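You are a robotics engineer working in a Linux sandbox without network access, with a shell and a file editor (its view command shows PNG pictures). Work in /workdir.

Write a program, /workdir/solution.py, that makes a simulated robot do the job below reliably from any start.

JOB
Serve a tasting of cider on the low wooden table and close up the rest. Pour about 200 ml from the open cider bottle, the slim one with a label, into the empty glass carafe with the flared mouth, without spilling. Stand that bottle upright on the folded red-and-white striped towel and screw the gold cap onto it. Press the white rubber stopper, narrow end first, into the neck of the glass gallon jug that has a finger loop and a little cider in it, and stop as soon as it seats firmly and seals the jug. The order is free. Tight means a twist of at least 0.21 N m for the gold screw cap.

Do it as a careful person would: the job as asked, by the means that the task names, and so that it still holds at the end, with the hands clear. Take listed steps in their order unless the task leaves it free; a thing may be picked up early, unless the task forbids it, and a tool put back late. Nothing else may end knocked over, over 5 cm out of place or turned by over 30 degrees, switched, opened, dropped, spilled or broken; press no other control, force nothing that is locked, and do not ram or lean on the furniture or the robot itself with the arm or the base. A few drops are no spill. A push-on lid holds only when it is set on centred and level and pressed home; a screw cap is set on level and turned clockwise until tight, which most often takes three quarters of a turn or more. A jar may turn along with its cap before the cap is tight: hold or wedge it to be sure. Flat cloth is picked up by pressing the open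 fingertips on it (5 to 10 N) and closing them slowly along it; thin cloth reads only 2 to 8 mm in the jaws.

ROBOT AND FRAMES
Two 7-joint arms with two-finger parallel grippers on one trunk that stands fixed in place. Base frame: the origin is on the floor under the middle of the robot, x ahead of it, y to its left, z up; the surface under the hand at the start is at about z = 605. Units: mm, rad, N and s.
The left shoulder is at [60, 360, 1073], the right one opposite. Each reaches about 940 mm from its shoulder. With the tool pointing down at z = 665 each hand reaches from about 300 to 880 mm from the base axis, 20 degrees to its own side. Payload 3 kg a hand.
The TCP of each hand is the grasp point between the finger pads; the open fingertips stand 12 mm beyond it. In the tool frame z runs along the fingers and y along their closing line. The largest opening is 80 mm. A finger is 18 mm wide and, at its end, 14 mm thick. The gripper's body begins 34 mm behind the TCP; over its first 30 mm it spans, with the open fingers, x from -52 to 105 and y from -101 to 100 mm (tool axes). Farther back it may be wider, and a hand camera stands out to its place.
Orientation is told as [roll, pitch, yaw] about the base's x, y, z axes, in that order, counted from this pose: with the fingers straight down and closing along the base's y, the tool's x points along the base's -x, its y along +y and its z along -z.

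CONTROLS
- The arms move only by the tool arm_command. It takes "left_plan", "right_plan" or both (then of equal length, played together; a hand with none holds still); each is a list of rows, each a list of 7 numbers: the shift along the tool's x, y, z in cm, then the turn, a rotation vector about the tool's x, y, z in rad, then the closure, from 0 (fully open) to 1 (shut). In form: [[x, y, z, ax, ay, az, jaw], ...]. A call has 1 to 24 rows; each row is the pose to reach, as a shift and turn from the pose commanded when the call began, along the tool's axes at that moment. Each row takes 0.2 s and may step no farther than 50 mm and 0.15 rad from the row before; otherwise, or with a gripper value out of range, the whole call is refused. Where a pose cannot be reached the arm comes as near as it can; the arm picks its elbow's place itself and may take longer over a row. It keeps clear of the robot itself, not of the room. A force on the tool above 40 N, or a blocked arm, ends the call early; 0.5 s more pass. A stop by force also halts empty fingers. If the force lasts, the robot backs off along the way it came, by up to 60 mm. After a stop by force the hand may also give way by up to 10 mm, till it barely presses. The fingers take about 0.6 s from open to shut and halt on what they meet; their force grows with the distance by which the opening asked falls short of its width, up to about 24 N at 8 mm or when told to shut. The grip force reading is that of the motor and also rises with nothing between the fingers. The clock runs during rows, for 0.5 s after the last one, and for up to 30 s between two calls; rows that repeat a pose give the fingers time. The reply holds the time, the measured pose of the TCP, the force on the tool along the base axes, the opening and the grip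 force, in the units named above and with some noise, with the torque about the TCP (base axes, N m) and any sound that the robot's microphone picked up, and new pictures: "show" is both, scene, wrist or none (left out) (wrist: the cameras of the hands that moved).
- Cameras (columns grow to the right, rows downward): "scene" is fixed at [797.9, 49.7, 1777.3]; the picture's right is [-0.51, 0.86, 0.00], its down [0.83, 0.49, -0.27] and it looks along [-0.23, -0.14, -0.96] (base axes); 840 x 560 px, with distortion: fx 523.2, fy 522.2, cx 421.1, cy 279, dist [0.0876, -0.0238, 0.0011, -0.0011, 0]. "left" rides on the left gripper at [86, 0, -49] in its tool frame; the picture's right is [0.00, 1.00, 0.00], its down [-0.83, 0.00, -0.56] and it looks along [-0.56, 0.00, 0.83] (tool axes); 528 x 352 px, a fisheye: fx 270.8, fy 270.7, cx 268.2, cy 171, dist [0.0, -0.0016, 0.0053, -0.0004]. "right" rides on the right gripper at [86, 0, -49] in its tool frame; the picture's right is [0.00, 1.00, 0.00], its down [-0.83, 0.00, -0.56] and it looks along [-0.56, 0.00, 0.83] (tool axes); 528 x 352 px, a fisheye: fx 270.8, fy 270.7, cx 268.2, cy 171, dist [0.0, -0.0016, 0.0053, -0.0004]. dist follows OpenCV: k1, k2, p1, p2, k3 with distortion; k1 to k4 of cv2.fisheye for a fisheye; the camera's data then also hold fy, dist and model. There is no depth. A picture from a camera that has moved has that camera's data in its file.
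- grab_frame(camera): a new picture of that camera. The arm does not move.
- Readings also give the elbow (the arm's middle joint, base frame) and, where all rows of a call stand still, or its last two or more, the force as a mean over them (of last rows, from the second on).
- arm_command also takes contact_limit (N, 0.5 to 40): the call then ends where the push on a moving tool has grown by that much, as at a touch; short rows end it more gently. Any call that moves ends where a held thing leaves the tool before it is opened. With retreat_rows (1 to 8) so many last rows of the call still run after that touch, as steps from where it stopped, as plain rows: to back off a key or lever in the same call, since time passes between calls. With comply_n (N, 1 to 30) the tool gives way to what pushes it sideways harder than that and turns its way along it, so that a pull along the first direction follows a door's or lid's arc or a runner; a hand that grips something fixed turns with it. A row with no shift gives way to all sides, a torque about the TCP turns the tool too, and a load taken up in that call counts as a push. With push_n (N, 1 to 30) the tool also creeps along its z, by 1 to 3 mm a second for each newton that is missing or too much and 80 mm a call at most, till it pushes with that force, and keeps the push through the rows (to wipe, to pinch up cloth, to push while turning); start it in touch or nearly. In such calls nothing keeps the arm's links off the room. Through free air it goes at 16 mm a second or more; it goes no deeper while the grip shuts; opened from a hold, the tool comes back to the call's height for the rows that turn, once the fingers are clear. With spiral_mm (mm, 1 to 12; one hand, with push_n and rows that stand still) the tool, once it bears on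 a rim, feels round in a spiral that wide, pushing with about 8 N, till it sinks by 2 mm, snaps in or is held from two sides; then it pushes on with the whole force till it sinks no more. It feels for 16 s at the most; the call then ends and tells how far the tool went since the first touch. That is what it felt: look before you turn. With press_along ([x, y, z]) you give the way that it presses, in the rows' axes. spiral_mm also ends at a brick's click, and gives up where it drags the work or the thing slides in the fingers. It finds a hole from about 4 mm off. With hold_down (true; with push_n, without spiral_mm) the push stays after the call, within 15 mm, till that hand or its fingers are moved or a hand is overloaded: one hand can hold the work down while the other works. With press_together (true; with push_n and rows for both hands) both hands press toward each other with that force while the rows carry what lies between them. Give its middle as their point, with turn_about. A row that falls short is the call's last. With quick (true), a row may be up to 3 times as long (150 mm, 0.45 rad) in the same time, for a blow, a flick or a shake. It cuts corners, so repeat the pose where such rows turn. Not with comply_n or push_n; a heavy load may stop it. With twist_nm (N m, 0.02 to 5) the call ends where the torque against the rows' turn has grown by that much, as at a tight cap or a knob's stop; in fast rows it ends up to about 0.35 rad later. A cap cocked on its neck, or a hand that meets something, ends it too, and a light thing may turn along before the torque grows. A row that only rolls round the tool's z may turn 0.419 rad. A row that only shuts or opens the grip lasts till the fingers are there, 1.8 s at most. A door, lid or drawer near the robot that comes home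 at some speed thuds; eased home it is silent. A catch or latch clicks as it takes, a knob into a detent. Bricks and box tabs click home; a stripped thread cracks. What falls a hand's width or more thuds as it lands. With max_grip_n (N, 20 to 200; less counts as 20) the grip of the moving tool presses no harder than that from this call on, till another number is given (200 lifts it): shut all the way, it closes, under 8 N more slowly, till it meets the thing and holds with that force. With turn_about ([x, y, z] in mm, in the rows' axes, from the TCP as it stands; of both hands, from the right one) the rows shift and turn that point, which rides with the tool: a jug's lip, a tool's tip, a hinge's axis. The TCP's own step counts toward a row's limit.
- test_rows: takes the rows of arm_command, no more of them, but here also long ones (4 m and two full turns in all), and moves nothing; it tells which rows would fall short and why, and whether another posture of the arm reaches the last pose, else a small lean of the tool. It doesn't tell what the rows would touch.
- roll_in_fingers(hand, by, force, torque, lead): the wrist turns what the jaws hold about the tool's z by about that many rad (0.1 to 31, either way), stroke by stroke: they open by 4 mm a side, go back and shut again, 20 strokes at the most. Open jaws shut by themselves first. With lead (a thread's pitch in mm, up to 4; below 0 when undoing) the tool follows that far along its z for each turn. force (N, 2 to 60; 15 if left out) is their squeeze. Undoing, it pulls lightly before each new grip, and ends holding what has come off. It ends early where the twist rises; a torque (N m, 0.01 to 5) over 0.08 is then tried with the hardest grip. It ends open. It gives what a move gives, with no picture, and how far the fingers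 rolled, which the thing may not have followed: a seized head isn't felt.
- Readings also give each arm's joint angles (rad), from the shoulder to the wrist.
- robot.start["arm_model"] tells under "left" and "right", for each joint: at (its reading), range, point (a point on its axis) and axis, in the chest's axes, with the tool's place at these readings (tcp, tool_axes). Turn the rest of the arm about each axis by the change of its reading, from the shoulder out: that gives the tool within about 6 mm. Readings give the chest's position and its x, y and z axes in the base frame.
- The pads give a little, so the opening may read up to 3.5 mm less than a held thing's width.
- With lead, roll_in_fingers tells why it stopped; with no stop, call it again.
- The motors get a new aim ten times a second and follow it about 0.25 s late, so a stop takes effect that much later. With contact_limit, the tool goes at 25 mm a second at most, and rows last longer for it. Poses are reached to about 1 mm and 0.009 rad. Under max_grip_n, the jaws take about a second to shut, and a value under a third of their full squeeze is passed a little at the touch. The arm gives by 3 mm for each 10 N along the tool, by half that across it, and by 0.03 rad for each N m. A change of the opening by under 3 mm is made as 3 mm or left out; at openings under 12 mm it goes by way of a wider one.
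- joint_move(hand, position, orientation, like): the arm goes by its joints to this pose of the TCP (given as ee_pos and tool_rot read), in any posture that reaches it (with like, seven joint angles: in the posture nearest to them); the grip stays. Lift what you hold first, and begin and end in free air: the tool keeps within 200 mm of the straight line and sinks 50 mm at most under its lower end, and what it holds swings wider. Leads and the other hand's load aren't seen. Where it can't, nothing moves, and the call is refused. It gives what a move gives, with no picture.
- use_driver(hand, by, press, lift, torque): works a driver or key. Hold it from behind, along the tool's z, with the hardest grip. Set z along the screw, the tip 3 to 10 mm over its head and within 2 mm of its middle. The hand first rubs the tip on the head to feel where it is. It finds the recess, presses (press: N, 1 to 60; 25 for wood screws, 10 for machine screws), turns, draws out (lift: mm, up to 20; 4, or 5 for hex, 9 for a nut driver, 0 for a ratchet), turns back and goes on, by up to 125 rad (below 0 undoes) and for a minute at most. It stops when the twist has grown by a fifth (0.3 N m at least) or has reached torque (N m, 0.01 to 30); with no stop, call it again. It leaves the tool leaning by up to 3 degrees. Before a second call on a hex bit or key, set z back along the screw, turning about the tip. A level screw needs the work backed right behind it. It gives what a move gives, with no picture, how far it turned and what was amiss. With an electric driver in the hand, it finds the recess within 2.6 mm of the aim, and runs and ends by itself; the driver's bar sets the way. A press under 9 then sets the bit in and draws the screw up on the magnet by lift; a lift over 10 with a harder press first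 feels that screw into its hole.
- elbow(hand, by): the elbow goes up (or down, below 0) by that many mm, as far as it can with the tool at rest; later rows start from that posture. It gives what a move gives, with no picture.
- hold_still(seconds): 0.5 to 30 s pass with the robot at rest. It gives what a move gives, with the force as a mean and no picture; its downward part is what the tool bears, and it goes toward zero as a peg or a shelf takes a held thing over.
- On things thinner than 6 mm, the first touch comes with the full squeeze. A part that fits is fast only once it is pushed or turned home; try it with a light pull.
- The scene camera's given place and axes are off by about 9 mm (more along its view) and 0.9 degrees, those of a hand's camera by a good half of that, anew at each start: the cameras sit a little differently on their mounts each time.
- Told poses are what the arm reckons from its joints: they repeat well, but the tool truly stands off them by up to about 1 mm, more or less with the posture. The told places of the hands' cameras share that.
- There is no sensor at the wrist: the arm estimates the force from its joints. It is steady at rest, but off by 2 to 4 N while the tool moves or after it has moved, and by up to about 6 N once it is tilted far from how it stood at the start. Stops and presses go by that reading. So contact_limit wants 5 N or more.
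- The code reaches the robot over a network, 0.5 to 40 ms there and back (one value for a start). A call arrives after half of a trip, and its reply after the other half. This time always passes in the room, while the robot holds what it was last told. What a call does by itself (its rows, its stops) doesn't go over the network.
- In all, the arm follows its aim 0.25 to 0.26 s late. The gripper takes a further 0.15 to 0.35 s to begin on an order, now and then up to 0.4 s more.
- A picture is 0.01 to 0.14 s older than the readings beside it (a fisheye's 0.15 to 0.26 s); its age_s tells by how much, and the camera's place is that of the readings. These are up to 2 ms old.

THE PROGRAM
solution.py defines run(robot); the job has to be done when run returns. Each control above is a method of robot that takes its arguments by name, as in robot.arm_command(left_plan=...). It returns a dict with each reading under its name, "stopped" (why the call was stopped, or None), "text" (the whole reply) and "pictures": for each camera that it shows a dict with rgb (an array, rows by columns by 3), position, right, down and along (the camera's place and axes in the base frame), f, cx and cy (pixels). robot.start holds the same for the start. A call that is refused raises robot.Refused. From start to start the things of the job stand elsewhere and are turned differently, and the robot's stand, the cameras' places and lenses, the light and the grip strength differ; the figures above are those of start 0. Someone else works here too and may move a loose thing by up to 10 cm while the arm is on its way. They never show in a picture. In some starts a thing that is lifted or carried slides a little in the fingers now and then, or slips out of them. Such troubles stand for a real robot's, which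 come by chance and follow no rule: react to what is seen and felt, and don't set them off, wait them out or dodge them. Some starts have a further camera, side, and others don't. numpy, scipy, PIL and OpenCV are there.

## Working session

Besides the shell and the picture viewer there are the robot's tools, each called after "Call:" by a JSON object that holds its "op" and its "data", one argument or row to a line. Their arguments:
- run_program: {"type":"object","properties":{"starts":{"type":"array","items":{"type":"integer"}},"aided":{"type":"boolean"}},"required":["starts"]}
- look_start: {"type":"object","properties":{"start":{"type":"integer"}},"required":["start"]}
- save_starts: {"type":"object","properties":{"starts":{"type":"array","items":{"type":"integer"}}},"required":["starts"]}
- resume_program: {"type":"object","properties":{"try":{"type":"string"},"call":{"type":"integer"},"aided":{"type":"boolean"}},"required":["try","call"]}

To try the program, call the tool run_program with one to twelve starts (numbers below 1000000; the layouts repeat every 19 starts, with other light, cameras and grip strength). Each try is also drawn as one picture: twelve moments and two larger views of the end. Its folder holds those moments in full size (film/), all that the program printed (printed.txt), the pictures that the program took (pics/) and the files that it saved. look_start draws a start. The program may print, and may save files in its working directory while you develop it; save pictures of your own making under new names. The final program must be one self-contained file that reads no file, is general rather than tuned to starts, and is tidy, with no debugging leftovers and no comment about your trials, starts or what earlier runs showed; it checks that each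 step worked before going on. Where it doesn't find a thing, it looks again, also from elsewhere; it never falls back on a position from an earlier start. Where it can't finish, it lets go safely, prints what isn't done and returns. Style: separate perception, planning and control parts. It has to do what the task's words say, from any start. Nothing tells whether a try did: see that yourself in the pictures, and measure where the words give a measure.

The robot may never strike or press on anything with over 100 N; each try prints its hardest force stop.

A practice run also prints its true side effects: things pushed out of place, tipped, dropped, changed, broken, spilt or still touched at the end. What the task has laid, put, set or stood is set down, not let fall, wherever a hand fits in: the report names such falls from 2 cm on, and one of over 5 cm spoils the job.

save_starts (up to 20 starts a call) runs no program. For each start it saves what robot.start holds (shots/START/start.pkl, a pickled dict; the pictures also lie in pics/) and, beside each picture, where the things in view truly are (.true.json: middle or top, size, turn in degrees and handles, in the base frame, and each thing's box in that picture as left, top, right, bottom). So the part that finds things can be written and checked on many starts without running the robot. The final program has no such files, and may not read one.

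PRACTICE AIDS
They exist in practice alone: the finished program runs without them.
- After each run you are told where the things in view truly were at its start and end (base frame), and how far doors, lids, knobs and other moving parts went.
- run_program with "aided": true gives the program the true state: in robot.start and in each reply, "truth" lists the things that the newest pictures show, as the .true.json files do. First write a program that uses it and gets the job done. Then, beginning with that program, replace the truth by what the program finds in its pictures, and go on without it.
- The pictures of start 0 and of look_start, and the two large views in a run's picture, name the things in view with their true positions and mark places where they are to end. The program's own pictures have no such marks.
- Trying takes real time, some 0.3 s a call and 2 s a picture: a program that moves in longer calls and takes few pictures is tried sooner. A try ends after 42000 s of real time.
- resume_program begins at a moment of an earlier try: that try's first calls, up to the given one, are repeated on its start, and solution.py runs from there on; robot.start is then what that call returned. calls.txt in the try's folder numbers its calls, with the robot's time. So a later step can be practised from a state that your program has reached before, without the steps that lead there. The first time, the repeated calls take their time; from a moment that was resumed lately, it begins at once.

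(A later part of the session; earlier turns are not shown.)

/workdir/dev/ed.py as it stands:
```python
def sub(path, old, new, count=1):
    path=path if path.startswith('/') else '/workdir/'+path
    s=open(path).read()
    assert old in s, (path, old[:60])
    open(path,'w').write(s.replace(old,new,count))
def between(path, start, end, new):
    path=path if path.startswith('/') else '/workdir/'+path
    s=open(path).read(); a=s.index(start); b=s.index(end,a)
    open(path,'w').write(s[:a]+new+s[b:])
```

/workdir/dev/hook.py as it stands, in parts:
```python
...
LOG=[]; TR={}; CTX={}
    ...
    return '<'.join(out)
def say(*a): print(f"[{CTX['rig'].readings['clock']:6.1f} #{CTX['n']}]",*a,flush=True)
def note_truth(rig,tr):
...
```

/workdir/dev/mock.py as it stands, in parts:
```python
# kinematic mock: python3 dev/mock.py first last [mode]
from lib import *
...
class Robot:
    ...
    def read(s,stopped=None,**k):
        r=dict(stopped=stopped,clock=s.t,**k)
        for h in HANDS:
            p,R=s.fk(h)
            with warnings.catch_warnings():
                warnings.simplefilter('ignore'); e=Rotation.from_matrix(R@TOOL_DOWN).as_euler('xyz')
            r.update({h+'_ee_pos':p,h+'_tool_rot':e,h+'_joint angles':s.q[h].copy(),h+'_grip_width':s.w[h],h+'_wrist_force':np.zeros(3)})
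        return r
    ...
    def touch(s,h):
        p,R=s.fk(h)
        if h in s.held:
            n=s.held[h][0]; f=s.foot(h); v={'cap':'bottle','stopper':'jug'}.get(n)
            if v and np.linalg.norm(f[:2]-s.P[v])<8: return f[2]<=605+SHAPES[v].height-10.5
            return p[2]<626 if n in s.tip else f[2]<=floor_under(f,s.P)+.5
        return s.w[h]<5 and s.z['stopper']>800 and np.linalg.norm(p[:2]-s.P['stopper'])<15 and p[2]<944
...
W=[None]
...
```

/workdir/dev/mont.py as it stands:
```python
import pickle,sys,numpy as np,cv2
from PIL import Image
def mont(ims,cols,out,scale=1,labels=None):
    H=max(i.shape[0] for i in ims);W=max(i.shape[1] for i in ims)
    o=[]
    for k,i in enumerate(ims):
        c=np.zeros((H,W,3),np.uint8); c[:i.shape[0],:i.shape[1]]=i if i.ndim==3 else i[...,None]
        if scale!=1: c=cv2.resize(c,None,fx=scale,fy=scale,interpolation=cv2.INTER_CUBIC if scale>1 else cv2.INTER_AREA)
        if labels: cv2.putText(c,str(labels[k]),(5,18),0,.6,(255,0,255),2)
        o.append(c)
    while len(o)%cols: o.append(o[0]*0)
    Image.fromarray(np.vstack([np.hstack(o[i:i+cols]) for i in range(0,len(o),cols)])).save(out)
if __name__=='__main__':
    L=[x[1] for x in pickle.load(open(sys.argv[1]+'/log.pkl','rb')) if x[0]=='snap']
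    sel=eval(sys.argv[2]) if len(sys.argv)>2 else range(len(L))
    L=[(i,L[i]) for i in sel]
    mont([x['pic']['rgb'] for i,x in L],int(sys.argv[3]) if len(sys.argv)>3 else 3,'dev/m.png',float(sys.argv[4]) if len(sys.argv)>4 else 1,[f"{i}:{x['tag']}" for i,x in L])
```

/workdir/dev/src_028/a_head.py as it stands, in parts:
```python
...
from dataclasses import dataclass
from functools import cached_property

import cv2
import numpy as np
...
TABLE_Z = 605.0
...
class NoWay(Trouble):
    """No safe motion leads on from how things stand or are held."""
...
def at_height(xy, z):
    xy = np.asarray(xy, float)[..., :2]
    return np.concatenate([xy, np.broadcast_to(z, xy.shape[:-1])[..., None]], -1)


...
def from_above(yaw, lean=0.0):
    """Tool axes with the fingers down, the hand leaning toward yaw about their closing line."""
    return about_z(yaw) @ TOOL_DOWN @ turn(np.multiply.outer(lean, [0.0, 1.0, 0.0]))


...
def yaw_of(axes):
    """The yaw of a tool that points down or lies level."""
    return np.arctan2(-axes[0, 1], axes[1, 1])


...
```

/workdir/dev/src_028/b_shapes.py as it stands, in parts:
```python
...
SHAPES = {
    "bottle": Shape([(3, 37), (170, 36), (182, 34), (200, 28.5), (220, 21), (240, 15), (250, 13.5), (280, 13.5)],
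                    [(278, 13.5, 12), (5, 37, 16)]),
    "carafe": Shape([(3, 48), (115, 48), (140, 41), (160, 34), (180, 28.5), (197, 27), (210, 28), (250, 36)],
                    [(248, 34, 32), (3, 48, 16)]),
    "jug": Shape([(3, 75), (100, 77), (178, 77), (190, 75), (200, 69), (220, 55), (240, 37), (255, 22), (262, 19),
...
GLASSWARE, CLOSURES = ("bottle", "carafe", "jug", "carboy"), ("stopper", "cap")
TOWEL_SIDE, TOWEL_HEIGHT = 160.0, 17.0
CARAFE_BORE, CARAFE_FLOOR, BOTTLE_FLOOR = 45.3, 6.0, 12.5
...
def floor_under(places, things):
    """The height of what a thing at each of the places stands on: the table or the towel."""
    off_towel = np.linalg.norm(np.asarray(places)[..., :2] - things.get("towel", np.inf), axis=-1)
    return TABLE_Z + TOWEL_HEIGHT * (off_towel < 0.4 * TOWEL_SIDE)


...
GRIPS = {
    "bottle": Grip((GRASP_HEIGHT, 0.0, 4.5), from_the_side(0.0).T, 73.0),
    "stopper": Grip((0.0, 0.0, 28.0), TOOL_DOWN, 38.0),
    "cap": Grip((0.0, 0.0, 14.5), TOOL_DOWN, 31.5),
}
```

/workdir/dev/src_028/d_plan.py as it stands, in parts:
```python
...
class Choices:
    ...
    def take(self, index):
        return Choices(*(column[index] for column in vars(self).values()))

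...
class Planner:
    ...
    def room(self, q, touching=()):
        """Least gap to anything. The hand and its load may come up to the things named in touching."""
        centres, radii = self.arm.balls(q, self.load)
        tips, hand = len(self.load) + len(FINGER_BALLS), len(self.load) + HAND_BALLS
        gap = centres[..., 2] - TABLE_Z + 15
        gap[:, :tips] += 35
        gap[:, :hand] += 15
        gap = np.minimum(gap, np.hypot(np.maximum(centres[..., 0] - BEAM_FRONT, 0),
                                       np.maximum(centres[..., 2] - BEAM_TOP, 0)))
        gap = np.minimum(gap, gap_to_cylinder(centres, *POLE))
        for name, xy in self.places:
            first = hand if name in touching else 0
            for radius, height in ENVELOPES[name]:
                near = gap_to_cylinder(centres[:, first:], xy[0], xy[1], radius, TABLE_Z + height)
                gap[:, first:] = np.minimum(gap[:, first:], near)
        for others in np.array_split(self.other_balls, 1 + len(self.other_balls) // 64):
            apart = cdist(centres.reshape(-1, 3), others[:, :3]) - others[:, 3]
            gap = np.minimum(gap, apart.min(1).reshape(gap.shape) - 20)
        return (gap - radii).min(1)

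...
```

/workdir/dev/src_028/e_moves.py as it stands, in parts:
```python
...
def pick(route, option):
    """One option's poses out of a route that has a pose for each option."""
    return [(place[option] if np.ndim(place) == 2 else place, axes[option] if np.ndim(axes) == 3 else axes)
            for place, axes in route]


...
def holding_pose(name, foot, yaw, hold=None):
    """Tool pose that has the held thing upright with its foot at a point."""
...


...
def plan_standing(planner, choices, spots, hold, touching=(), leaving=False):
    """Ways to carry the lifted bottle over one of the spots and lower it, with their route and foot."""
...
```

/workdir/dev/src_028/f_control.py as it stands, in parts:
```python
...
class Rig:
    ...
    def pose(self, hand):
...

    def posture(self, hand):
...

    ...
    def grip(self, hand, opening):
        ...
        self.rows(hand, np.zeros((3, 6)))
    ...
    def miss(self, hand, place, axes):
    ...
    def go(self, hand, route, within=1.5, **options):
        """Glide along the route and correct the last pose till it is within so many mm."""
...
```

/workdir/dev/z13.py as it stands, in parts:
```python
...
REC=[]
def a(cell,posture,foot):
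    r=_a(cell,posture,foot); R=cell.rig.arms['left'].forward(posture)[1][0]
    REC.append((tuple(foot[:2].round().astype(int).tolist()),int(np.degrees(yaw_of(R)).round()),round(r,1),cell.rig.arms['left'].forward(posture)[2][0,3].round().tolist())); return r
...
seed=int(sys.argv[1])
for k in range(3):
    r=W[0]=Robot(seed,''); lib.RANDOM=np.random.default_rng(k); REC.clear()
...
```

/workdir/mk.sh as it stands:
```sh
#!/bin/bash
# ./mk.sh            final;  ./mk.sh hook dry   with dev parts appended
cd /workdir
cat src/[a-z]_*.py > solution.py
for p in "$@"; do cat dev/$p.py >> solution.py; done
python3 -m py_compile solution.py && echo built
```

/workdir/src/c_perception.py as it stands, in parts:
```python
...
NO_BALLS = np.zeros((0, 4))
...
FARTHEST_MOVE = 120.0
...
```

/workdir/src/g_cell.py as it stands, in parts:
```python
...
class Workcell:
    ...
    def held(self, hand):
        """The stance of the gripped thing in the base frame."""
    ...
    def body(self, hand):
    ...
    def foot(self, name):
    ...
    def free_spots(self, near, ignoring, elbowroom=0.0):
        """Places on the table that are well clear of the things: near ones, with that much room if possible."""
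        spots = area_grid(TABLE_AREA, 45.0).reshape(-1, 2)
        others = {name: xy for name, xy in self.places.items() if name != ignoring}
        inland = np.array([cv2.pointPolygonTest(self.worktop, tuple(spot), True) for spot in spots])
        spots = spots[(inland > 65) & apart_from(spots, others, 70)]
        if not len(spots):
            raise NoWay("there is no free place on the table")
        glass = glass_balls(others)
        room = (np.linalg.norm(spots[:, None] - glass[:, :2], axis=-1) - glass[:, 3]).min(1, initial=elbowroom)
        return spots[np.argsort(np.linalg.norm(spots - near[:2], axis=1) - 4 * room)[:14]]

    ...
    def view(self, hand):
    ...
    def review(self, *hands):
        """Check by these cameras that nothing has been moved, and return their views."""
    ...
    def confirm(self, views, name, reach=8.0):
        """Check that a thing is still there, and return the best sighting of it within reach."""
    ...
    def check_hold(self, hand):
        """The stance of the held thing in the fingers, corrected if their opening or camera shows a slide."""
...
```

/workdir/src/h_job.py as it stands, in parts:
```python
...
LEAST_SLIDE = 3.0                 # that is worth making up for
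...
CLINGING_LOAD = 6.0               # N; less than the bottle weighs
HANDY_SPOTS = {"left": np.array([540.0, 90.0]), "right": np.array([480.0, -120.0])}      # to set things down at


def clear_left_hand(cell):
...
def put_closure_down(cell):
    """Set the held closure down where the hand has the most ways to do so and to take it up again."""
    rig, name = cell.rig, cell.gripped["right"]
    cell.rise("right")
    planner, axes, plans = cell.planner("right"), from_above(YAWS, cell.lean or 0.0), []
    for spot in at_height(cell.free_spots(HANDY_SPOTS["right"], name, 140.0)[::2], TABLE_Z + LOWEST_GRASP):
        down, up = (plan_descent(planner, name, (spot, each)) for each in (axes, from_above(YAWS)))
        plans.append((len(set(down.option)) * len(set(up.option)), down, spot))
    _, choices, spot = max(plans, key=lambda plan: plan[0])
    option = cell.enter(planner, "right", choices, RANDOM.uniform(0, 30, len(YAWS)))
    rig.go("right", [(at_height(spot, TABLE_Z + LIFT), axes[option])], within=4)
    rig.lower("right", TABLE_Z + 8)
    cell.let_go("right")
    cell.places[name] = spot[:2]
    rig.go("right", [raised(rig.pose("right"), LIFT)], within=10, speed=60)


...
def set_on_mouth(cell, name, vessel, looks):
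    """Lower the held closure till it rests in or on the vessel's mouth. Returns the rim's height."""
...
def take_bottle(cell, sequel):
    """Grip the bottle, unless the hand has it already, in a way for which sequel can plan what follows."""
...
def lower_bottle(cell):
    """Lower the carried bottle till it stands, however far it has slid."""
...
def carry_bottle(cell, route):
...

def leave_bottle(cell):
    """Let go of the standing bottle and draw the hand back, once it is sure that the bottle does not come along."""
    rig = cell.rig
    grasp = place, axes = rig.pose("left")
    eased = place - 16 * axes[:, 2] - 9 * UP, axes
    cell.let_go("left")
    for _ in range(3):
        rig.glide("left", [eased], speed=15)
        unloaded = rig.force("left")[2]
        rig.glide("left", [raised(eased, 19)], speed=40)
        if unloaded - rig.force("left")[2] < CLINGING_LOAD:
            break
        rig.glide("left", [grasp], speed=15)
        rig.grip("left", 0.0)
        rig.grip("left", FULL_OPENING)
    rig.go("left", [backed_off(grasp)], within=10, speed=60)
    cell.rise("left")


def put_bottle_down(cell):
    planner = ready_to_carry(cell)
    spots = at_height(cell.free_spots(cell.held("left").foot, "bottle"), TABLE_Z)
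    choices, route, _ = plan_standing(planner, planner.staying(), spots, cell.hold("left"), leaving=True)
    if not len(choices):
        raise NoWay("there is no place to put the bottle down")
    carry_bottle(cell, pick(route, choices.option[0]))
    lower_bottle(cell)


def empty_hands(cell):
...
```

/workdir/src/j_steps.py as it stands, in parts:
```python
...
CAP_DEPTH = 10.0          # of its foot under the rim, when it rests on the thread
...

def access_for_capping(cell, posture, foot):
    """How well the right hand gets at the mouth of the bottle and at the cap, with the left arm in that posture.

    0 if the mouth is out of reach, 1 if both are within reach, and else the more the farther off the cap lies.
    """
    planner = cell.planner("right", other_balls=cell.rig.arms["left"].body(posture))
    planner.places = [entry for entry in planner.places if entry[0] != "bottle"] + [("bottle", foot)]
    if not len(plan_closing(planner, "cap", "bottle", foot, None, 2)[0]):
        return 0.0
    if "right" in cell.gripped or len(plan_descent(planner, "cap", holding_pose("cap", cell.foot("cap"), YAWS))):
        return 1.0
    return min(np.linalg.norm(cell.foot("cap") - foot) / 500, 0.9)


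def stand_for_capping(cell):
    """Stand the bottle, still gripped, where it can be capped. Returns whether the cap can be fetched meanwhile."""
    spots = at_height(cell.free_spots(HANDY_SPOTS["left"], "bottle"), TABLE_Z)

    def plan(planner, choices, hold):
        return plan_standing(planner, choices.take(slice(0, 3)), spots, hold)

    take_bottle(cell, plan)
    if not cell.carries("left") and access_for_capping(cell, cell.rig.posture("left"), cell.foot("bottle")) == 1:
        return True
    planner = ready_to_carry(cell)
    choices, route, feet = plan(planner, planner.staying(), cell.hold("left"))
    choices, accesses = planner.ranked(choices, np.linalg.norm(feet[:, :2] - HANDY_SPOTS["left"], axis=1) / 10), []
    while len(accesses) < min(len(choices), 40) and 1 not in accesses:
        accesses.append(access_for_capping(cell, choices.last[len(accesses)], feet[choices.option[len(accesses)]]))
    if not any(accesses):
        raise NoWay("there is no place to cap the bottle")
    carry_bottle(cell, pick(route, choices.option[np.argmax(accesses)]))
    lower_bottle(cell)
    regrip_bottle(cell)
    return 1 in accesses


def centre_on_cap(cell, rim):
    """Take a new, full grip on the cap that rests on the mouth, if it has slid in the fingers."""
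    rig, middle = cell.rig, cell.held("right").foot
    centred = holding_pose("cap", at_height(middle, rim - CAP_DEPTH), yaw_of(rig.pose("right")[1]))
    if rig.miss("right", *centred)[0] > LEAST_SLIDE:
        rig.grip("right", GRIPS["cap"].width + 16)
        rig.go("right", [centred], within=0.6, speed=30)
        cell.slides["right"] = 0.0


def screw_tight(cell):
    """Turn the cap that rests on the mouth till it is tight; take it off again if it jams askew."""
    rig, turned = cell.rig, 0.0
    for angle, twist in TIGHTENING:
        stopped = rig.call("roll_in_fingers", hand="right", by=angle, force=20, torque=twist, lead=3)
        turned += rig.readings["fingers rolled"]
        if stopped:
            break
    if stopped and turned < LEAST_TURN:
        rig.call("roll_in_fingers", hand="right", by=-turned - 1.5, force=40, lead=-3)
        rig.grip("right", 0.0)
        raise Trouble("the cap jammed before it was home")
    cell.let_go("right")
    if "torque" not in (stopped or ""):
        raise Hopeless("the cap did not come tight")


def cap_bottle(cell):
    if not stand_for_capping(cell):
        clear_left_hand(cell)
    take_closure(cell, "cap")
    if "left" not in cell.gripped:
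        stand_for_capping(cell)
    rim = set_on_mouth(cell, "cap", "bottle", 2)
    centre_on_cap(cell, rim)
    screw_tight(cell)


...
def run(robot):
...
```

```bash
cd /workdir && cp -r src dev/src_030 && python3 - <<'EOF'
exec(open('/workdir/dev/ed.py').read())
sub('src/a_head.py','from functools import cached_property\n','from functools import cached_property\nfrom itertools import islice\n')
sub('src/d_plan.py','apart.min(1).reshape(gap.shape) - 20','apart.min(1, initial=np.inf).reshape(gap.shape) - 20')
sub('src/g_cell.py',' - 4 * room)[:14]]',' - 4 * room)]')
sub('src/g_cell.py','well clear of the things: near ones, with that much room if possible."""','well clear of the things; near ones with that much room come first."""')
sub('src/h_job.py','name, 140.0)[::2]','name, 140.0)[:SPOTS_TRIED:2]')
sub('src/h_job.py','cell.free_spots(cell.held("left").foot, "bottle"), TABLE_Z)','cell.free_spots(cell.held("left").foot, "bottle")[:SPOTS_TRIED], TABLE_Z)')
sub('src/h_job.py','''      # to set things down at
''','''      # to set things down at
SPOTS_TRIED = 14
''')
between('src/j_steps.py','def access_for_capping','    planner.places =','''def access_for_capping(cell, foot, left_arm=NO_BALLS):
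    """How well the right hand gets at the mouth of the bottle and at the cap, past the balls of the left arm.

    0 if the mouth is out of reach, 1 if both are within reach, and else the more the farther off the cap lies.
    """
    planner = cell.planner("right", other_balls=left_arm)
''')
sub('src/j_steps.py','''    spots = at_height(cell.free_spots(HANDY_SPOTS["left"], "bottle"), TABLE_Z)
''','''    free = at_height(cell.free_spots(HANDY_SPOTS["left"], "bottle"), TABLE_Z)
    spots = list(islice((spot for spot in free if access_for_capping(cell, spot)), SPOTS_TRIED))
    if not spots:
        raise NoWay("the right hand reaches no free place to cap the bottle")
''')
sub('src/j_steps.py','access_for_capping(cell, cell.rig.posture("left"), cell.foot("bottle")) == 1','access_for_capping(cell, cell.foot("bottle"), cell.body("left")) == 1')
sub('src/j_steps.py','''    while len(accesses) < min(len(choices), 40) and 1 not in accesses:
        accesses.append(access_for_capping(cell, choices.last[len(accesses)], feet[choices.option[len(accesses)]]))
''','''    for option, posture in zip(choices.option, choices.last):
        accesses.append(access_for_capping(cell, feet[option], planner.arm.body(posture)))
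        if accesses[-1] == 1:
            break
''')
between('src/j_steps.py','def centre_on_cap','def screw_tight','''def square_cap(cell, rim):
    """If the cap has slid or tipped in the fingers, square it on the mouth by gripping it anew from two sides."""
    rig = cell.rig
    seat, yaw = at_height(cell.held("right").foot, rim - CAP_DEPTH), yaw_of(rig.pose("right")[1])
    if rig.miss("right", *holding_pose("cap", seat, yaw))[0] > LEAST_SLIDE:
        for across in (np.pi / 2, 0.0):
            rig.grip("right", GRIPS["cap"].width + 20)
            rig.go("right", [holding_pose("cap", seat, yaw + across)], within=1.0)
            rig.grip("right", 0.0)
        cell.check_hold("right")


''')
sub('src/j_steps.py','''    rim = set_on_mouth(cell, "cap", "bottle", 2)
    centre_on_cap(cell, rim)
''','''    rim = set_on_mouth(cell, "cap", "bottle", 2)
    square_cap(cell, rim)
''')
sub('dev/hook.py','centre_on_cap','square_cap')
EOF
./mk.sh; dev/mk2.sh 0 19 v 120; dev/mk2.sh 19 57 jm 260
```

```text
built
0 OK  t 296 wet 140 cpu 13 ['yaw -80 way -1 off 10 d 278 z 159'] 
1 OK  t 293 wet 139 cpu 12 ['yaw -120 way -1 off 20 d 278 z 159'] 
2 OK  t 297 wet 143 cpu 12 ['yaw -120 way -1 off -10 d 387 z 172'] 
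3 OK  t 297 wet 143 cpu 12 ['yaw -120 way -1 off -20 d 328 z 165'] 
4 OK  t 298 wet 143 cpu 12 ['yaw -120 way -1 off -10 d 328 z 165'] 
5 OK  t 295 wet 144 cpu 13 ['yaw -80 way -1 off -10 d 278 z 159'] 
6 OK  t 333 wet 180 cpu 20 ['yaw -80 way -1 off 30 d 328 z 165']  >there is no place to cap the bottle.x1
7 OK  t 291 wet 141 cpu 11 ['yaw -100 way -1 off 30 d 278 z 159'] 
8 OK  t 292 wet 139 cpu 12 ['yaw -100 way -1 off -30 d 278 z 159'] 
9 OK  t 298 wet 141 cpu 11 ['yaw -120 way -1 off -20 d 328 z 165'] 
10 OK  t 295 wet 140 cpu 13 ['yaw -100 way -1 off -20 d 278 z 159'] 
11 OK  t 298 wet 144 cpu 11 ['yaw -140 way -1 off -20 d 278 z 159'] 
12 OK  t 298 wet 139 cpu 11 ['yaw -120 way -1 off -20 d 387 z 172'] 
13 OK  t 299 wet 145 cpu 11 ['yaw -140 way -1 off -10 d 381 z 210'] 
14 OK  t 286 wet 135 cpu 11 ['yaw -80 way -1 off -10 d 387 z 172'] 
15 OK  t 293 wet 139 cpu 13 ['yaw -80 way -1 off 20 d 278 z 159'] 
16 OK  t 298 wet 144 cpu 13 ['yaw -100 way -1 off -0 d 387 z 172'] 
17 OK  t 296 wet 142 cpu 11 ['yaw -140 way -1 off 20 d 278 z 159'] 
18 OK  t 299 wet 143 cpu 12 ['yaw -140 way -1 off -0 d 273 z 186'] 
19 OK  t 319 wet 139 cpu 11 [('moved', np.str_('carafe'), 56)]  >the carafe did not stay in place.x1
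20 OK  t 320 wet 141 cpu 12 [('moved', np.str_('jug'), 57)]  >the jug did not stay in place.x1
21 OK  t 308 wet 155 cpu 16 [('moved', np.str_('cap'), 56)]  >the cap is not where it was.x1
22 OK  t 308 wet 142 cpu 13 [('moved', np.str_('towel'), 123)]  >the towel did not stay in place.x1
23 OK  t 319 wet 140 cpu 13 [('moved', np.str_('jug'), 60)]  >the jug did not stay in place.x1
24 OK  t 370 wet 140 cpu 20 [('stopper', 0), ('moved', np.str_('carafe'), 184)]  >the carafe did not stay in place.x1
25 OK  t 353 wet 176 cpu 22 [('moved', np.str_('carafe'), 56)]  >the carafe did not stay in place.x1
26 OK  t 313 wet 136 cpu 12 [('moved', np.str_('carafe'), 56)]  >the carafe did not stay in place.x1
27 OK  t 303 wet 141 cpu 12 [('moved', np.str_('stopper'), 54)]  >the stopper did not stay in place.x1
28 OK  t 329 wet 145 cpu 12 [('moved', np.str_('carafe'), 60)]  >the carafe did not stay in place.x1
29 OK  t 367 wet 144 cpu 18 [('stopper', 0), ('moved', np.str_('towel'), 161)]  >the towel did not stay in place.x1
30 OK  t 322 wet 140 cpu 12 [('moved', np.str_('bottle'), 63)]  >the bottle did not stay in place.x1
31 OK  t 315 wet 138 cpu 12 [('moved', np.str_('carafe'), 58)]  >the carafe did not stay in place.x1
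32 OK  t 321 wet 146 cpu 12 [('moved', np.str_('bottle'), 110)]  >the bottle did not stay in place.x1
34 OK  t 311 wet 141 cpu 15 [('moved', np.str_('carafe'), 54)]  >the carafe did not stay in place.x1
35 OK  t 311 wet 140 cpu 12 [('moved', np.str_('towel'), 111)]  >the towel did not stay in place.x1
36 OK  t 315 wet 162 cpu 15 [('moved', np.str_('towel'), 188)]  >the towel did not stay in place.x1
37 OK  t 311 wet 143 cpu 13 [('moved', np.str_('towel'), 112)]  >the towel did not stay in place.x1
38 BAD t 109 wet 0 cpu 30 []  >there is no way to take the bottle.x8 Not done: serving the tasting, as there is no way to take the bottle.x1 >there is no way to take the bottle.x8 Not done: capping the bottle, as there is no way to take the bottle.x1 >there is
39 OK  t 318 wet 138 cpu 12 [('moved', np.str_('stopper'), 58)]  >the stopper did not stay in place.x1
40 OK  t 310 wet 145 cpu 14 [('moved', np.str_('cap'), 54)]  >the cap did not stay in place.x1
41 OK  t 318 wet 140 cpu 14 [('moved', np.str_('towel'), 117)]  >the towel did not stay in place.x1
42 OK  t 311 wet 146 cpu 12 [('moved', np.str_('cap'), 54)]  >the cap did not stay in place.x1
43 OK  t 318 wet 143 cpu 15 [('moved', np.str_('bottle'), 56)]  >the bottle did not stay in place.x1
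44 OK  t 321 wet 141 cpu 17 [('moved', np.str_('carafe'), 57)]  >the carafe did not stay in place.x1
45 OK  t 323 wet 141 cpu 12 [('moved', np.str_('jug'), 60)]  >the jug did not stay in place.x1
46 OK  t 323 wet 139 cpu 14 [('moved', np.str_('bottle'), 116)]  >the bottle did not stay in place.x1
48 OK  t 402 wet 227 cpu 27 [('moved', np.str_('bottle'), 60), ('cap', 0)]  >the bottle did not stay in place.x1
49 OK  t 312 wet 143 cpu 13 [('moved', np.str_('towel'), 110)]  >the towel did not stay in place.x1
50 OK  t 323 wet 140 cpu 13 [('moved', np.str_('towel'), 122)]  >the towel did not stay in place.x1
51 OK  t 322 wet 141 cpu 12 [('moved', np.str_('jug'), 57)]  >the jug did not stay in place.x1
52 OK  t 307 wet 139 cpu 12 [('moved', np.str_('carafe'), 56)]  >the carafe did not stay in place.x1
53 OK  t 304 wet 142 cpu 13 [('moved', np.str_('cap'), 57)]  >the cap did not stay in place.x1
54 OK  t 316 wet 139 cpu 12 [('moved', np.str_('carafe'), 56)]  >the carafe did not stay in place.x1
55 BAD t 650 wet 0 cpu 29 [('moved', np.str_('carafe'), 56)]  >the carafe did not stay in place.x1 >there is no way to tilt the bottle over the carafe and watch it.x8 Not done: serving the tasting, as there is no way to tilt the bottle over the carafe and watc
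```

```bash
cd /workdir && python3 dev/z9.py 38 jm | sed 's/np.float64//g'; cat > dev/z14.py <<'EOF'
from mock import *
import lib
seed,mode=int(sys.argv[1]),sys.argv[2]
r=W[0]=Robot(seed,mode); print({k:v.round().tolist() for k,v in r.P.items()})
_p=lib.plan_pour
def p(*a):
    o=_p(*a); print('pour',len(o[0]),[(int(np.degrees(o[2][i]).round()),int(o[3][i])) for i in o[0].option[:12]]); return o
lib.plan_pour=p
_w=lib.plan_watch
def w(*a):
    o=_w(*a); print('  watch',np.degrees(a[2]).round(),len(o[0])); return o
lib.plan_watch=w
lib.ATTEMPTS=3
run(r); print({k:v.round().tolist() for k,v in r.P.items()})
EOF
python3 dev/z14.py 55 jm; sed -i 's/def a(cell,posture,foot):/def a(cell,foot,balls=NO_BALLS):/; s/r=_a(cell,posture,foot); R=.*/r=_a(cell,foot,balls)/; s/REC.append((.*/REC.append((tuple(foot[:2].round().astype(int).tolist()),len(balls),round(float(r),1),0)); return r/; s/print(.spots.,r.astype(int).tolist()); //; s/range(3)/range(1)/' dev/z13.py; python3 dev/z13.py 6
```

```text
{'carboy': [969.0, -120.0], 'jug': [428.0, -362.0], 'carafe': [595.0, 51.0], 'bottle': [718.0, -21.0], 'towel': [833.0, 206.0], 'stopper': [408.0, -79.0], 'cap': [492.0, 42.0]}
enter 61 [(-110.0), (-100.0), (-90.0), (-80.0), (-70.0), (-60.0), (0.0), (40.0), (50.0)]
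down 8 [(-100.0)]
grasp 0 []
{'carboy': [919.0, -119.0], 'jug': [590.0, -262.0], 'carafe': [516.0, 79.0], 'bottle': [404.0, 111.0], 'towel': [759.0, 204.0], 'stopper': [341.0, -92.0], 'cap': [354.0, 3.0]}
Starting afresh: the carafe did not stay in place.
pour 14 [(0, -1), (0, -1), (0, -1), (0, -1), (0, -1), (0, -1), (0, -1), (20, -1), (20, -1), (0, -1), (20, -1), (20, -1)]
pour 2 [(0, -1), (20, -1)]
  watch 0.0 0
  watch 20.0 0
Starting afresh: there is no way to tilt the bottle over the carafe and watch it.
pour 8 [(0, -1), (0, -1), (0, -1), (0, -1), (0, -1), (0, -1), (0, -1), (0, -1)]
pour 1 [(0, -1)]
  watch 0.0 0
Starting afresh: there is no way to tilt the bottle over the carafe and watch it.
pour 7 [(0, -1), (0, -1), (0, -1), (0, -1), (0, -1), (0, -1), (0, -1)]
pour 1 [(0, -1)]
  watch 0.0 0
Starting afresh: there is no way to tilt the bottle over the carafe and watch it.
Not done: serving the tasting, as there is no way to tilt the bottle over the carafe and watch it.
Starting afresh: there is no way to take the bottle to the towel.
{'carboy': [919.0, -119.0], 'jug': [590.0, -262.0], 'carafe': [529.0, 174.0], 'bottle': [759.0, 204.0], 'towel': [759.0, 204.0], 'stopper': [590.0, -262.0], 'cap': [560.0, -5.0]}
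{'carboy': [968.0, -119.0], 'jug': [551.0, -337.0], 'carafe': [564.0, -144.0], 'bottle': [523.0, -33.0], 'towel': [594.0, 116.0], 'stopper': [430.0, -131.0], 'cap': [451.0, 28.0]}
The carafe holds about 187 ml.
Starting afresh: there is no place to cap the bottle.
{(470, 220): [(0, 1.0), (44, 0.0), (44, 0.0), (44, 0.0), (44, 0.0), (44, 0.0), (44, 0.0), (44, 0.0), (0, 1.0)], (560, 265): [(0, 0.0), (0, 0.0)], (515, 265): [(0, 1.0), (44, 0.0), (44, 0.0), (44, 0.0), (44, 0.0), (44, 0.0), (44, 0.0), (44, 0.0), (44, 0.0), (0, 1.0)], (650, -50): [(0, 1.0), (0, 1.0)], (695, -5): [(0, 1.0), (0, 1.0)], (470, 265): [(0, 1.0), (44, 0.0), (44, 0.0), (44, 0.0), (44, 0.0), (44, 0.0), (44, 0.0), (44, 0.0), (44, 0.0), (44, 0.0), (44, 0.0), (0, 1.0)], (740, 40): [(0, 1.0), (0, 1.0)], (650, 265): [(0, 0.0), (0, 0.0)], (695, -50): [(0, 1.0), (0, 1.0)], (740, 175): [(0, 0.0), (0, 0.0)], (740, -5): [(0, 1.0), (0, 1.0)], (695, 265): [(0, 0.0), (0, 0.0)], (740, 220): [(0, 0.0), (0, 0.0)], (695, -95): [(0, 1.0), (0, 1.0), (44, 0.5), (44, 0.5)], (740, -50): [(0, 1.0), (0, 1.0), (44, 1.0)], (785, 85): [(0, 0.0), (0, 0.0)], (785, 130): [(0, 0.0), (0, 0.0)], (785, 40): [(0, 0.0), (0, 0.0)], (785, 175): [(0, 0.0), (0, 0.0)], (785, -5): [(0, 0.0), (0, 0.0)], (740, 265): [(0, 0.0), (0, 0.0)], (740, -95): [(0, 0.0), (0, 0.0)], (695, -140): [(0, 1.0), (0, 1.0)], (785, 220): [(0, 0.0), (0, 0.0)], (785, -50): [(0, 0.0), (0, 0.0)], (830, 85): [(0, 0.0), (0, 0.0)], (830, 130): [(0, 0.0), (0, 0.0)], (830, 40): [(0, 0.0), (0, 0.0)], (785, 265): [(0, 0.0), (0, 0.0)], (830, 175): [(0, 0.0), (0, 0.0)], (740, -140): [(0, 0.0), (0, 0.0)], (695, -185): [(0, 1.0), (0, 1.0)], (830, 220): [(0, 0.0), (0, 0.0)], (875, 85): [(0, 0.0), (0, 0.0)], (875, 130): [(0, 0.0), (0, 0.0)], (830, 265): [(0, 0.0), (0, 0.0)], (740, -185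): [(0, 1.0), (0, 1.0)], (875, 175): [(0, 0.0), (0, 0.0)], (695, -230): [(0, 1.0), (0, 1.0)]} ((740, -50), 44, 1.0, 0)
```

```bash
cd /workdir && python3 - <<'EOF'
exec(open('/workdir/dev/ed.py').read())
sub('src/b_shapes.py','TOWEL_SIDE, TOWEL_HEIGHT = 160.0, 17.0','TOWEL_SIDE, TOWEL_HEIGHT, PRESSED_TOWEL_HEIGHT = 160.0, 17.0, 13.0')
sub('src/b_shapes.py','return TABLE_Z + TOWEL_HEIGHT * (off_towel','return TABLE_Z + PRESSED_TOWEL_HEIGHT * (off_towel')
sub('src/h_job.py','''def leave_bottle(cell):
''','''def stand_bottle(cell, route):
    """Carry the bottle along the route and lower it. If that is onto the towel, first see that it is still there."""
    carry_bottle(cell, route)
    if floor_under(cell.held("left").foot, cell.places) > TABLE_Z:
        cell.confirm(cell.review("right"), "towel", FARTHEST_MOVE)
    lower_bottle(cell)


def leave_bottle(cell):
''')
sub('src/h_job.py','''    carry_bottle(cell, pick(route, choices.option[0]))
    lower_bottle(cell)
''','''    stand_bottle(cell, pick(route, choices.option[0]))
''')
sub('src/j_steps.py','''        carry_bottle(cell, pick(route, choices.option[0]))
        cell.confirm(cell.review("right"), "towel", FARTHEST_MOVE)
        lower_bottle(cell)
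''','''        stand_bottle(cell, pick(route, choices.option[0]))
''')
sub('src/j_steps.py','''    carry_bottle(cell, pick(route, choices.option[np.argmax(accesses)]))
    lower_bottle(cell)
''','''    stand_bottle(cell, pick(route, choices.option[np.argmax(accesses)]))
''')
between('src/j_steps.py','def stand_for_capping','    take_bottle(cell, plan)','''def capping_spots(cell):
    """The handiest places, on the towel or the bare table, at which the right hand can reach the bottle's mouth."""
    free = list(at_height(cell.free_spots(HANDY_SPOTS["left"], "bottle"), TABLE_Z))
    if "towel" in cell.places:
        free.insert(0, cell.foot("towel"))
    spots = list(islice((spot for spot in free if access_for_capping(cell, spot)), SPOTS_TRIED))
    if not spots:
        raise NoWay("the right hand reaches no free place to cap the bottle")
    return spots


def stand_for_capping(cell):
    """Stand the bottle, still gripped, where it can be capped. Returns whether the cap can be fetched meanwhile."""
    spots = capping_spots(cell)

    def plan(planner, choices, hold):
        return plan_standing(planner, choices.take(slice(0, 3)), spots, hold, ("towel",))

''')
sub('dev/mock.py','return f[2]<=605+SHAPES[v].height-10.5','return f[2]<=floor_under(s.P[v],s.P)+SHAPES[v].height-10.5')
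EOF
./mk.sh; awk 'length($0)>120' src/*.py; dev/mk2.sh 0 19 v 120 | awk '{print $1,$2,$4,$8,$NF}' | tr '\n' ';'; echo; for s in 25 44 63 82 101 120; do python3 dev/mock.py $s $((s+1)) v & python3 dev/mock.py $s $((s+1)) mv; wait; done
```

```text
built
0 OK 295 12 159'];1 OK 293 11 159'];2 OK 297 12 172'];3 OK 297 12 165'];4 OK 298 11 165'];5 OK 295 12 159'];6 OK 282 11 165'];7 OK 291 10 159'];8 OK 292 10 159'];9 OK 298 11 165'];10 OK 295 11 159'];11 OK 300 10 159'];12 OK 298 10 172'];13 OK 300 11 210'];14 OK 286 9 172'];15 OK 293 11 159'];16 OK 298 11 172'];17 OK 301 10 159'];18 OK 300 10 186'];
25 OK  t 282 wet 128 cpu 11 ['yaw -80 way -1 off 30 d 328 z 165'] 
25 OK  t 305 wet 134 cpu 12 [('moved', np.str_('stopper'), 56), 'yaw -140 way -1 off -30 d 278 z 159']  >the stopper did not stay in place.x1
44 OK  t 282 wet 128 cpu 11 ['yaw -80 way -1 off 30 d 328 z 165'] 
44 OK  t 304 wet 135 cpu 11 [('moved', np.str_('cap'), 56), 'yaw -140 way -1 off -30 d 278 z 159']  >the cap did not stay in place.x1
63 OK  t 282 wet 128 cpu 12 ['yaw -80 way -1 off 30 d 328 z 165'] 
63 OK  t 314 wet 140 cpu 12 [('moved', np.str_('jug'), 52), 'yaw -80 way -1 off 30 d 278 z 159']  >the jug did not stay in place.x1
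82 OK  t 282 wet 128 cpu 11 ['yaw -80 way -1 off 30 d 328 z 165'] 
82 OK  t 328 wet 174 cpu 18 [('moved', np.str_('cap'), 44), 'yaw -80 way -1 off 30 d 328 z 165'] 
101 OK  t 316 wet 130 cpu 11 [('moved', np.str_('carafe'), 55), 'yaw -80 way -1 off 20 d 328 z 165']  >the carafe did not stay in place.x1
101 OK  t 282 wet 128 cpu 11 ['yaw -80 way -1 off 30 d 328 z 165'] 
120 OK  t 282 wet 128 cpu 11 ['yaw -80 way -1 off 30 d 328 z 165'] 
120 OK  t 309 wet 129 cpu 12 [('moved', np.str_('carafe'), 56), 'yaw -80 way -1 off 20 d 328 z 165']  >the carafe did not stay in place.x1
```

```bash
cd /workdir && python3 - <<'EOF'
exec(open('/workdir/dev/ed.py').read())
sub('dev/hook.py','''*a,flush=True)''','''*a,flush=True,file=CTX.get('f') or CTX.setdefault('f',open('trace.txt','w')))''')
EOF
cat > dev/offaim.py <<'EOF'

_fr=find_rim
def find_rim(cell,name,vessel,looks):
    rim,yaw=_fr(cell,name,vessel,looks)
    k=int(cell.rig.robot.start['pictures']['scene']['position'][0]*10)%3-1
    if name=='cap' and k and not CTX.get('off'):
        CTX['off']=1; say('DEV aim off',k); rim=rim+k*2.5*from_above(yaw)[:,0]
    return rim,yaw
_sq=square_cap
def square_cap(cell,rim):
    _sq(cell,rim); cell.view('right')
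    say('SQUARED',[(t['centre'],t['tilt']) for t in LOG[-1][1]['truth'] if 'cap' in t['name'] or 'cider' in t['name']])
EOF
./mk.sh hook dry offaim
```

```text
built
```

Call:
{"op": "run_program", "data": {
  "starts": [211,215,234,253,220,221,222,223,226,227,228,229],
  "aided": true
}}

```text
start 211: the program ran to its end; ended at 343 s after 232 calls; force stops 0; side effects: none; picture: runs/031_start211/film.png
truly, at the start (base frame, mm): dry cider bottle middle [483.0, 158.0, 745.0], turned -74.0 degrees; carafe middle [718.0, 41.0, 730.0], turned 93.0 degrees; folded tea towel middle [802.0, 236.0, 613.0], turned 172.0 degrees; gallon jug with bung middle [683.0, -247.0, 757.0], turned 39.0 degrees
truly, at the end (base frame, mm): dry cider bottle middle [797.0, 233.0, 758.0], turned -25.0 degrees; carafe middle [718.0, 41.0, 730.0], turned 93.0 degrees; folded tea towel middle [802.0, 236.0, 611.0], turned 172.0 degrees; gallon jug with bung middle [683.0, -247.0, 757.0], turned 39.0 degrees; rubber bung middle [683.0, -247.0, 914.0], turned 61.0 degrees; gold screw cap middle [797.0, 233.0, 893.0], turned -178.0 degrees
The carafe holds about 200 ml.

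start 215: the program ran to its end; ended at 344 s after 229 calls; force stops 0; side effects: none; picture: runs/031_start215/film.png
truly, at the start (base frame, mm): dry cider bottle middle [522.0, -32.0, 745.0], turned 92.0 degrees; carafe middle [564.0, -144.0, 730.0], turned -74.0 degrees; folded tea towel middle [595.0, 116.0, 613.0], turned 173.0 degrees; gallon jug with bung middle [549.0, -337.0, 757.0], turned -170.0 degrees
truly, at the end (base frame, mm): dry cider bottle middle [592.0, 121.0, 758.0], turned 94.0 degrees; carafe middle [564.0, -144.0, 730.0], turned -74.0 degrees; folded tea towel middle [597.0, 114.0, 612.0], turned 173.0 degrees; gallon jug with bung middle [549.0, -337.0, 757.0], turned -170.0 degrees; rubber bung middle [549.0, -337.0, 914.0], turned 60.0 degrees; gold screw cap middle [592.0, 121.0, 893.0], turned 118.0 degrees
The carafe holds about 200 ml.

start 234: the program ran to its end; ended at 332 s after 222 calls; force stops 0; side effects: none; picture: runs/031_start234/film.png
truly, at the start (base frame, mm): dry cider bottle middle [522.0, -32.0, 745.0], turned 92.0 degrees; carafe middle [564.0, -144.0, 730.0], turned -74.0 degrees; folded tea towel middle [595.0, 116.0, 613.0], turned 173.0 degrees; gallon jug with bung middle [549.0, -337.0, 757.0], turned -170.0 degrees
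truly, at the end (base frame, mm): dry cider bottle middle [590.0, 121.0, 758.0], turned 103.0 degrees; carafe middle [564.0, -144.0, 730.0], turned -74.0 degrees; folded tea towel middle [597.0, 114.0, 611.0], turned 173.0 degrees; gallon jug with bung middle [549.0, -337.0, 757.0], turned -170.0 degrees; rubber bung middle [549.0, -337.0, 914.0], turned 61.0 degrees; gold screw cap middle [590.0, 121.0, 893.0], turned 126.0 degrees
The carafe holds about 200 ml.

start 253: the program ran to its end; ended at 348 s after 220 calls; force stops 0; side effects: none; picture: runs/031_start253/film.png
truly, at the start (base frame, mm): dry cider bottle middle [522.0, -32.0, 745.0], turned 92.0 degrees; carafe middle [564.0, -144.0, 730.0], turned -74.0 degrees; folded tea towel middle [595.0, 116.0, 613.0], turned 173.0 degrees; gallon jug with bung middle [549.0, -337.0, 757.0], turned -170.0 degrees
truly, at the end (base frame, mm): dry cider bottle middle [592.0, 120.0, 758.0], turned 98.0 degrees; carafe middle [564.0, -144.0, 730.0], turned -74.0 degrees; folded tea towel middle [597.0, 113.0, 611.0], turned 173.0 degrees; gallon jug with bung middle [549.0, -337.0, 757.0], turned -170.0 degrees; rubber bung middle [549.0, -337.0, 914.0], turned 61.0 degrees; gold screw cap middle [592.0, 120.0, 893.0], turned 128.0 degrees
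The carafe holds about 200 ml.

start 220: the program ran to its end; ended at 352 s after 236 calls; force stops 0; side effects: none; picture: runs/031_start220/film.png
truly, at the start (base frame, mm): dry cider bottle middle [436.0, 132.0, 745.0], turned -92.0 degrees; carafe middle [557.0, -63.0, 730.0], turned 8.0 degrees; folded tea towel middle [715.0, 235.0, 613.0], turned 143.0 degrees; gallon jug with bung middle [503.0, -257.0, 757.0], turned -177.0 degrees
truly, at the end (base frame, mm): dry cider bottle middle [712.0, 233.0, 758.0], turned -2.0 degrees; carafe middle [557.0, -63.0, 730.0], turned 8.0 degrees; folded tea towel middle [715.0, 235.0, 611.0], turned 143.0 degrees; gallon jug with bung middle [503.0, -257.0, 757.0], turned -177.0 degrees; rubber bung middle [503.0, -257.0, 914.0], turned 81.0 degrees; gold screw cap middle [712.0, 233.0, 893.0], turned 139.0 degrees
The carafe holds about 200 ml.

start 221: the program ran to its end; ended at 357 s after 232 calls; force stops 0; side effects: none; picture: runs/031_start221/film.png
truly, at the start (base frame, mm): dry cider bottle middle [600.0, 53.0, 745.0], turned -27.0 degrees; carafe middle [726.0, -8.0, 730.0], turned 99.0 degrees; folded tea towel middle [765.0, 173.0, 613.0], turned -85.0 degrees; gallon jug with bung middle [666.0, -247.0, 757.0], turned 69.0 degrees
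truly, at the end (base frame, mm): dry cider bottle middle [760.0, 171.0, 757.0], turned 13.0 degrees; carafe middle [726.0, -8.0, 730.0], turned 99.0 degrees; folded tea towel middle [765.0, 173.0, 611.0], turned -85.0 degrees; gallon jug with bung middle [666.0, -247.0, 757.0], turned 69.0 degrees; rubber bung middle [666.0, -247.0, 914.0], turned 49.0 degrees; gold screw cap middle [760.0, 171.0, 893.0], turned 124.0 degrees
The carafe holds about 200 ml.

start 222: the program ran to its end; ended at 349 s after 234 calls; force stops 0; side effects: none; picture: runs/031_start222/film.png
truly, at the start (base frame, mm): dry cider bottle middle [419.0, 205.0, 745.0], turned 73.0 degrees; carafe middle [578.0, 87.0, 730.0], turned 25.0 degrees; folded tea towel middle [702.0, 287.0, 613.0], turned -39.0 degrees; gallon jug with bung middle [547.0, -111.0, 757.0], turned -20.0 degrees
truly, at the end (base frame, mm): dry cider bottle middle [702.0, 288.0, 758.0], turned 103.0 degrees; carafe middle [578.0, 87.0, 730.0], turned 25.0 degrees; folded tea towel middle [702.0, 287.0, 611.0], turned -39.0 degrees; gallon jug with bung middle [547.0, -111.0, 757.0], turned -20.0 degrees; gold screw cap middle [702.0, 288.0, 893.0], turned 66.0 degrees; rubber bung middle [547.0, -111.0, 914.0], turned 79.0 degrees
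The carafe holds about 200 ml.

start 223: the program ran to its end; ended at 342 s after 223 calls; force stops 0; side effects: none; picture: runs/031_start223/film.png
truly, at the start (base frame, mm): dry cider bottle middle [429.0, 114.0, 745.0], turned -138.0 degrees; carafe middle [724.0, -47.0, 730.0], turned 137.0 degrees; folded tea towel middle [662.0, 164.0, 613.0], turned 176.0 degrees; gallon jug with bung middle [550.0, -264.0, 757.0], turned 84.0 degrees
truly, at the end (base frame, mm): dry cider bottle middle [663.0, 166.0, 758.0], turned -107.0 degrees; carafe middle [724.0, -47.0, 730.0], turned 137.0 degrees; folded tea towel middle [662.0, 164.0, 611.0], turned 176.0 degrees; gallon jug with bung middle [550.0, -264.0, 757.0], turned 84.0 degrees; rubber bung middle [550.0, -264.0, 914.0], turned 81.0 degrees; gold screw cap middle [663.0, 166.0, 893.0], turned 85.0 degrees
The carafe holds about 200 ml.

start 226: the program ran to its end; ended at 351 s after 233 calls; force stops 0; side effects: none; picture: runs/031_start226/film.png
truly, at the start (base frame, mm): dry cider bottle middle [352.0, 158.0, 745.0], turned -62.0 degrees; carafe middle [512.0, 45.0, 730.0], turned -144.0 degrees; folded tea towel middle [712.0, 236.0, 613.0], turned 88.0 degrees; gallon jug with bung middle [558.0, -287.0, 757.0], turned -65.0 degrees
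truly, at the end (base frame, mm): dry cider bottle middle [710.0, 234.0, 758.0], turned -13.0 degrees; carafe middle [512.0, 45.0, 730.0], turned -144.0 degrees; folded tea towel middle [712.0, 236.0, 612.0], turned 88.0 degrees; gallon jug with bung middle [558.0, -287.0, 757.0], turned -65.0 degrees; rubber bung middle [558.0, -287.0, 914.0], turned 52.0 degrees; gold screw cap middle [710.0, 234.0, 893.0], turned 83.0 degrees
The carafe holds about 200 ml.

start 227: the program ran to its end; ended at 358 s after 233 calls; force stops 0; side effects: none; picture: runs/031_start227/film.png
truly, at the start (base frame, mm): dry cider bottle middle [560.0, 209.0, 745.0], turned -3.0 degrees; carafe middle [627.0, 10.0, 730.0], turned 13.0 degrees; folded tea towel middle [762.0, 210.0, 613.0], turned 133.0 degrees; gallon jug with bung middle [626.0, -306.0, 757.0], turned 130.0 degrees
truly, at the end (base frame, mm): dry cider bottle middle [760.0, 210.0, 758.0], turned 67.0 degrees; carafe middle [627.0, 10.0, 730.0], turned 13.0 degrees; folded tea towel middle [762.0, 210.0, 612.0], turned 133.0 degrees; gallon jug with bung middle [626.0, -306.0, 757.0], turned 130.0 degrees; rubber bung middle [626.0, -306.0, 914.0], turned 51.0 degrees; gold screw cap middle [760.0, 210.0, 893.0], turned 131.0 degrees
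The carafe holds about 200 ml.

start 228: the program ran to its end; ended at 350 s after 224 calls; force stops 0; side effects: none; picture: runs/031_start228/film.png
truly, at the start (base frame, mm): dry cider bottle middle [743.0, 27.0, 745.0], turned 164.0 degrees; carafe middle [627.0, -2.0, 730.0], turned 90.0 degrees; folded tea towel middle [810.0, 210.0, 613.0], turned -137.0 degrees; gallon jug with bung middle [466.0, -342.0, 757.0], turned 36.0 degrees
truly, at the end (base frame, mm): dry cider bottle middle [804.0, 211.0, 758.0], turned -176.0 degrees; carafe middle [627.0, -2.0, 730.0], turned 90.0 degrees; folded tea towel middle [810.0, 210.0, 611.0], turned -137.0 degrees; gallon jug with bung middle [466.0, -342.0, 757.0], turned 36.0 degrees; rubber bung middle [466.0, -342.0, 914.0], turned 60.0 degrees; gold screw cap middle [804.0, 211.0, 893.0], turned 101.0 degrees
The carafe holds about 200 ml.

start 229: the program ran to its end; ended at 356 s after 231 calls; force stops 0; side effects: none; picture: runs/031_start229/film.png
truly, at the start (base frame, mm): dry cider bottle middle [569.0, -49.0, 745.0], turned -141.0 degrees; carafe middle [734.0, -54.0, 730.0], turned -167.0 degrees; folded tea towel middle [737.0, 258.0, 613.0], turned 96.0 degrees; gallon jug with bung middle [441.0, -334.0, 757.0], turned 56.0 degrees
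truly, at the end (base frame, mm): dry cider bottle middle [734.0, 258.0, 758.0], turned -131.0 degrees; carafe middle [734.0, -54.0, 730.0], turned -167.0 degrees; folded tea towel middle [737.0, 258.0, 611.0], turned 96.0 degrees; gallon jug with bung middle [441.0, -334.0, 757.0], turned 56.0 degrees; rubber bung middle [441.0, -334.0, 914.0], turned 70.0 degrees; gold screw cap middle [734.0, 258.0, 893.0], turned 80.0 degrees
The carafe holds about 200 ml.
```

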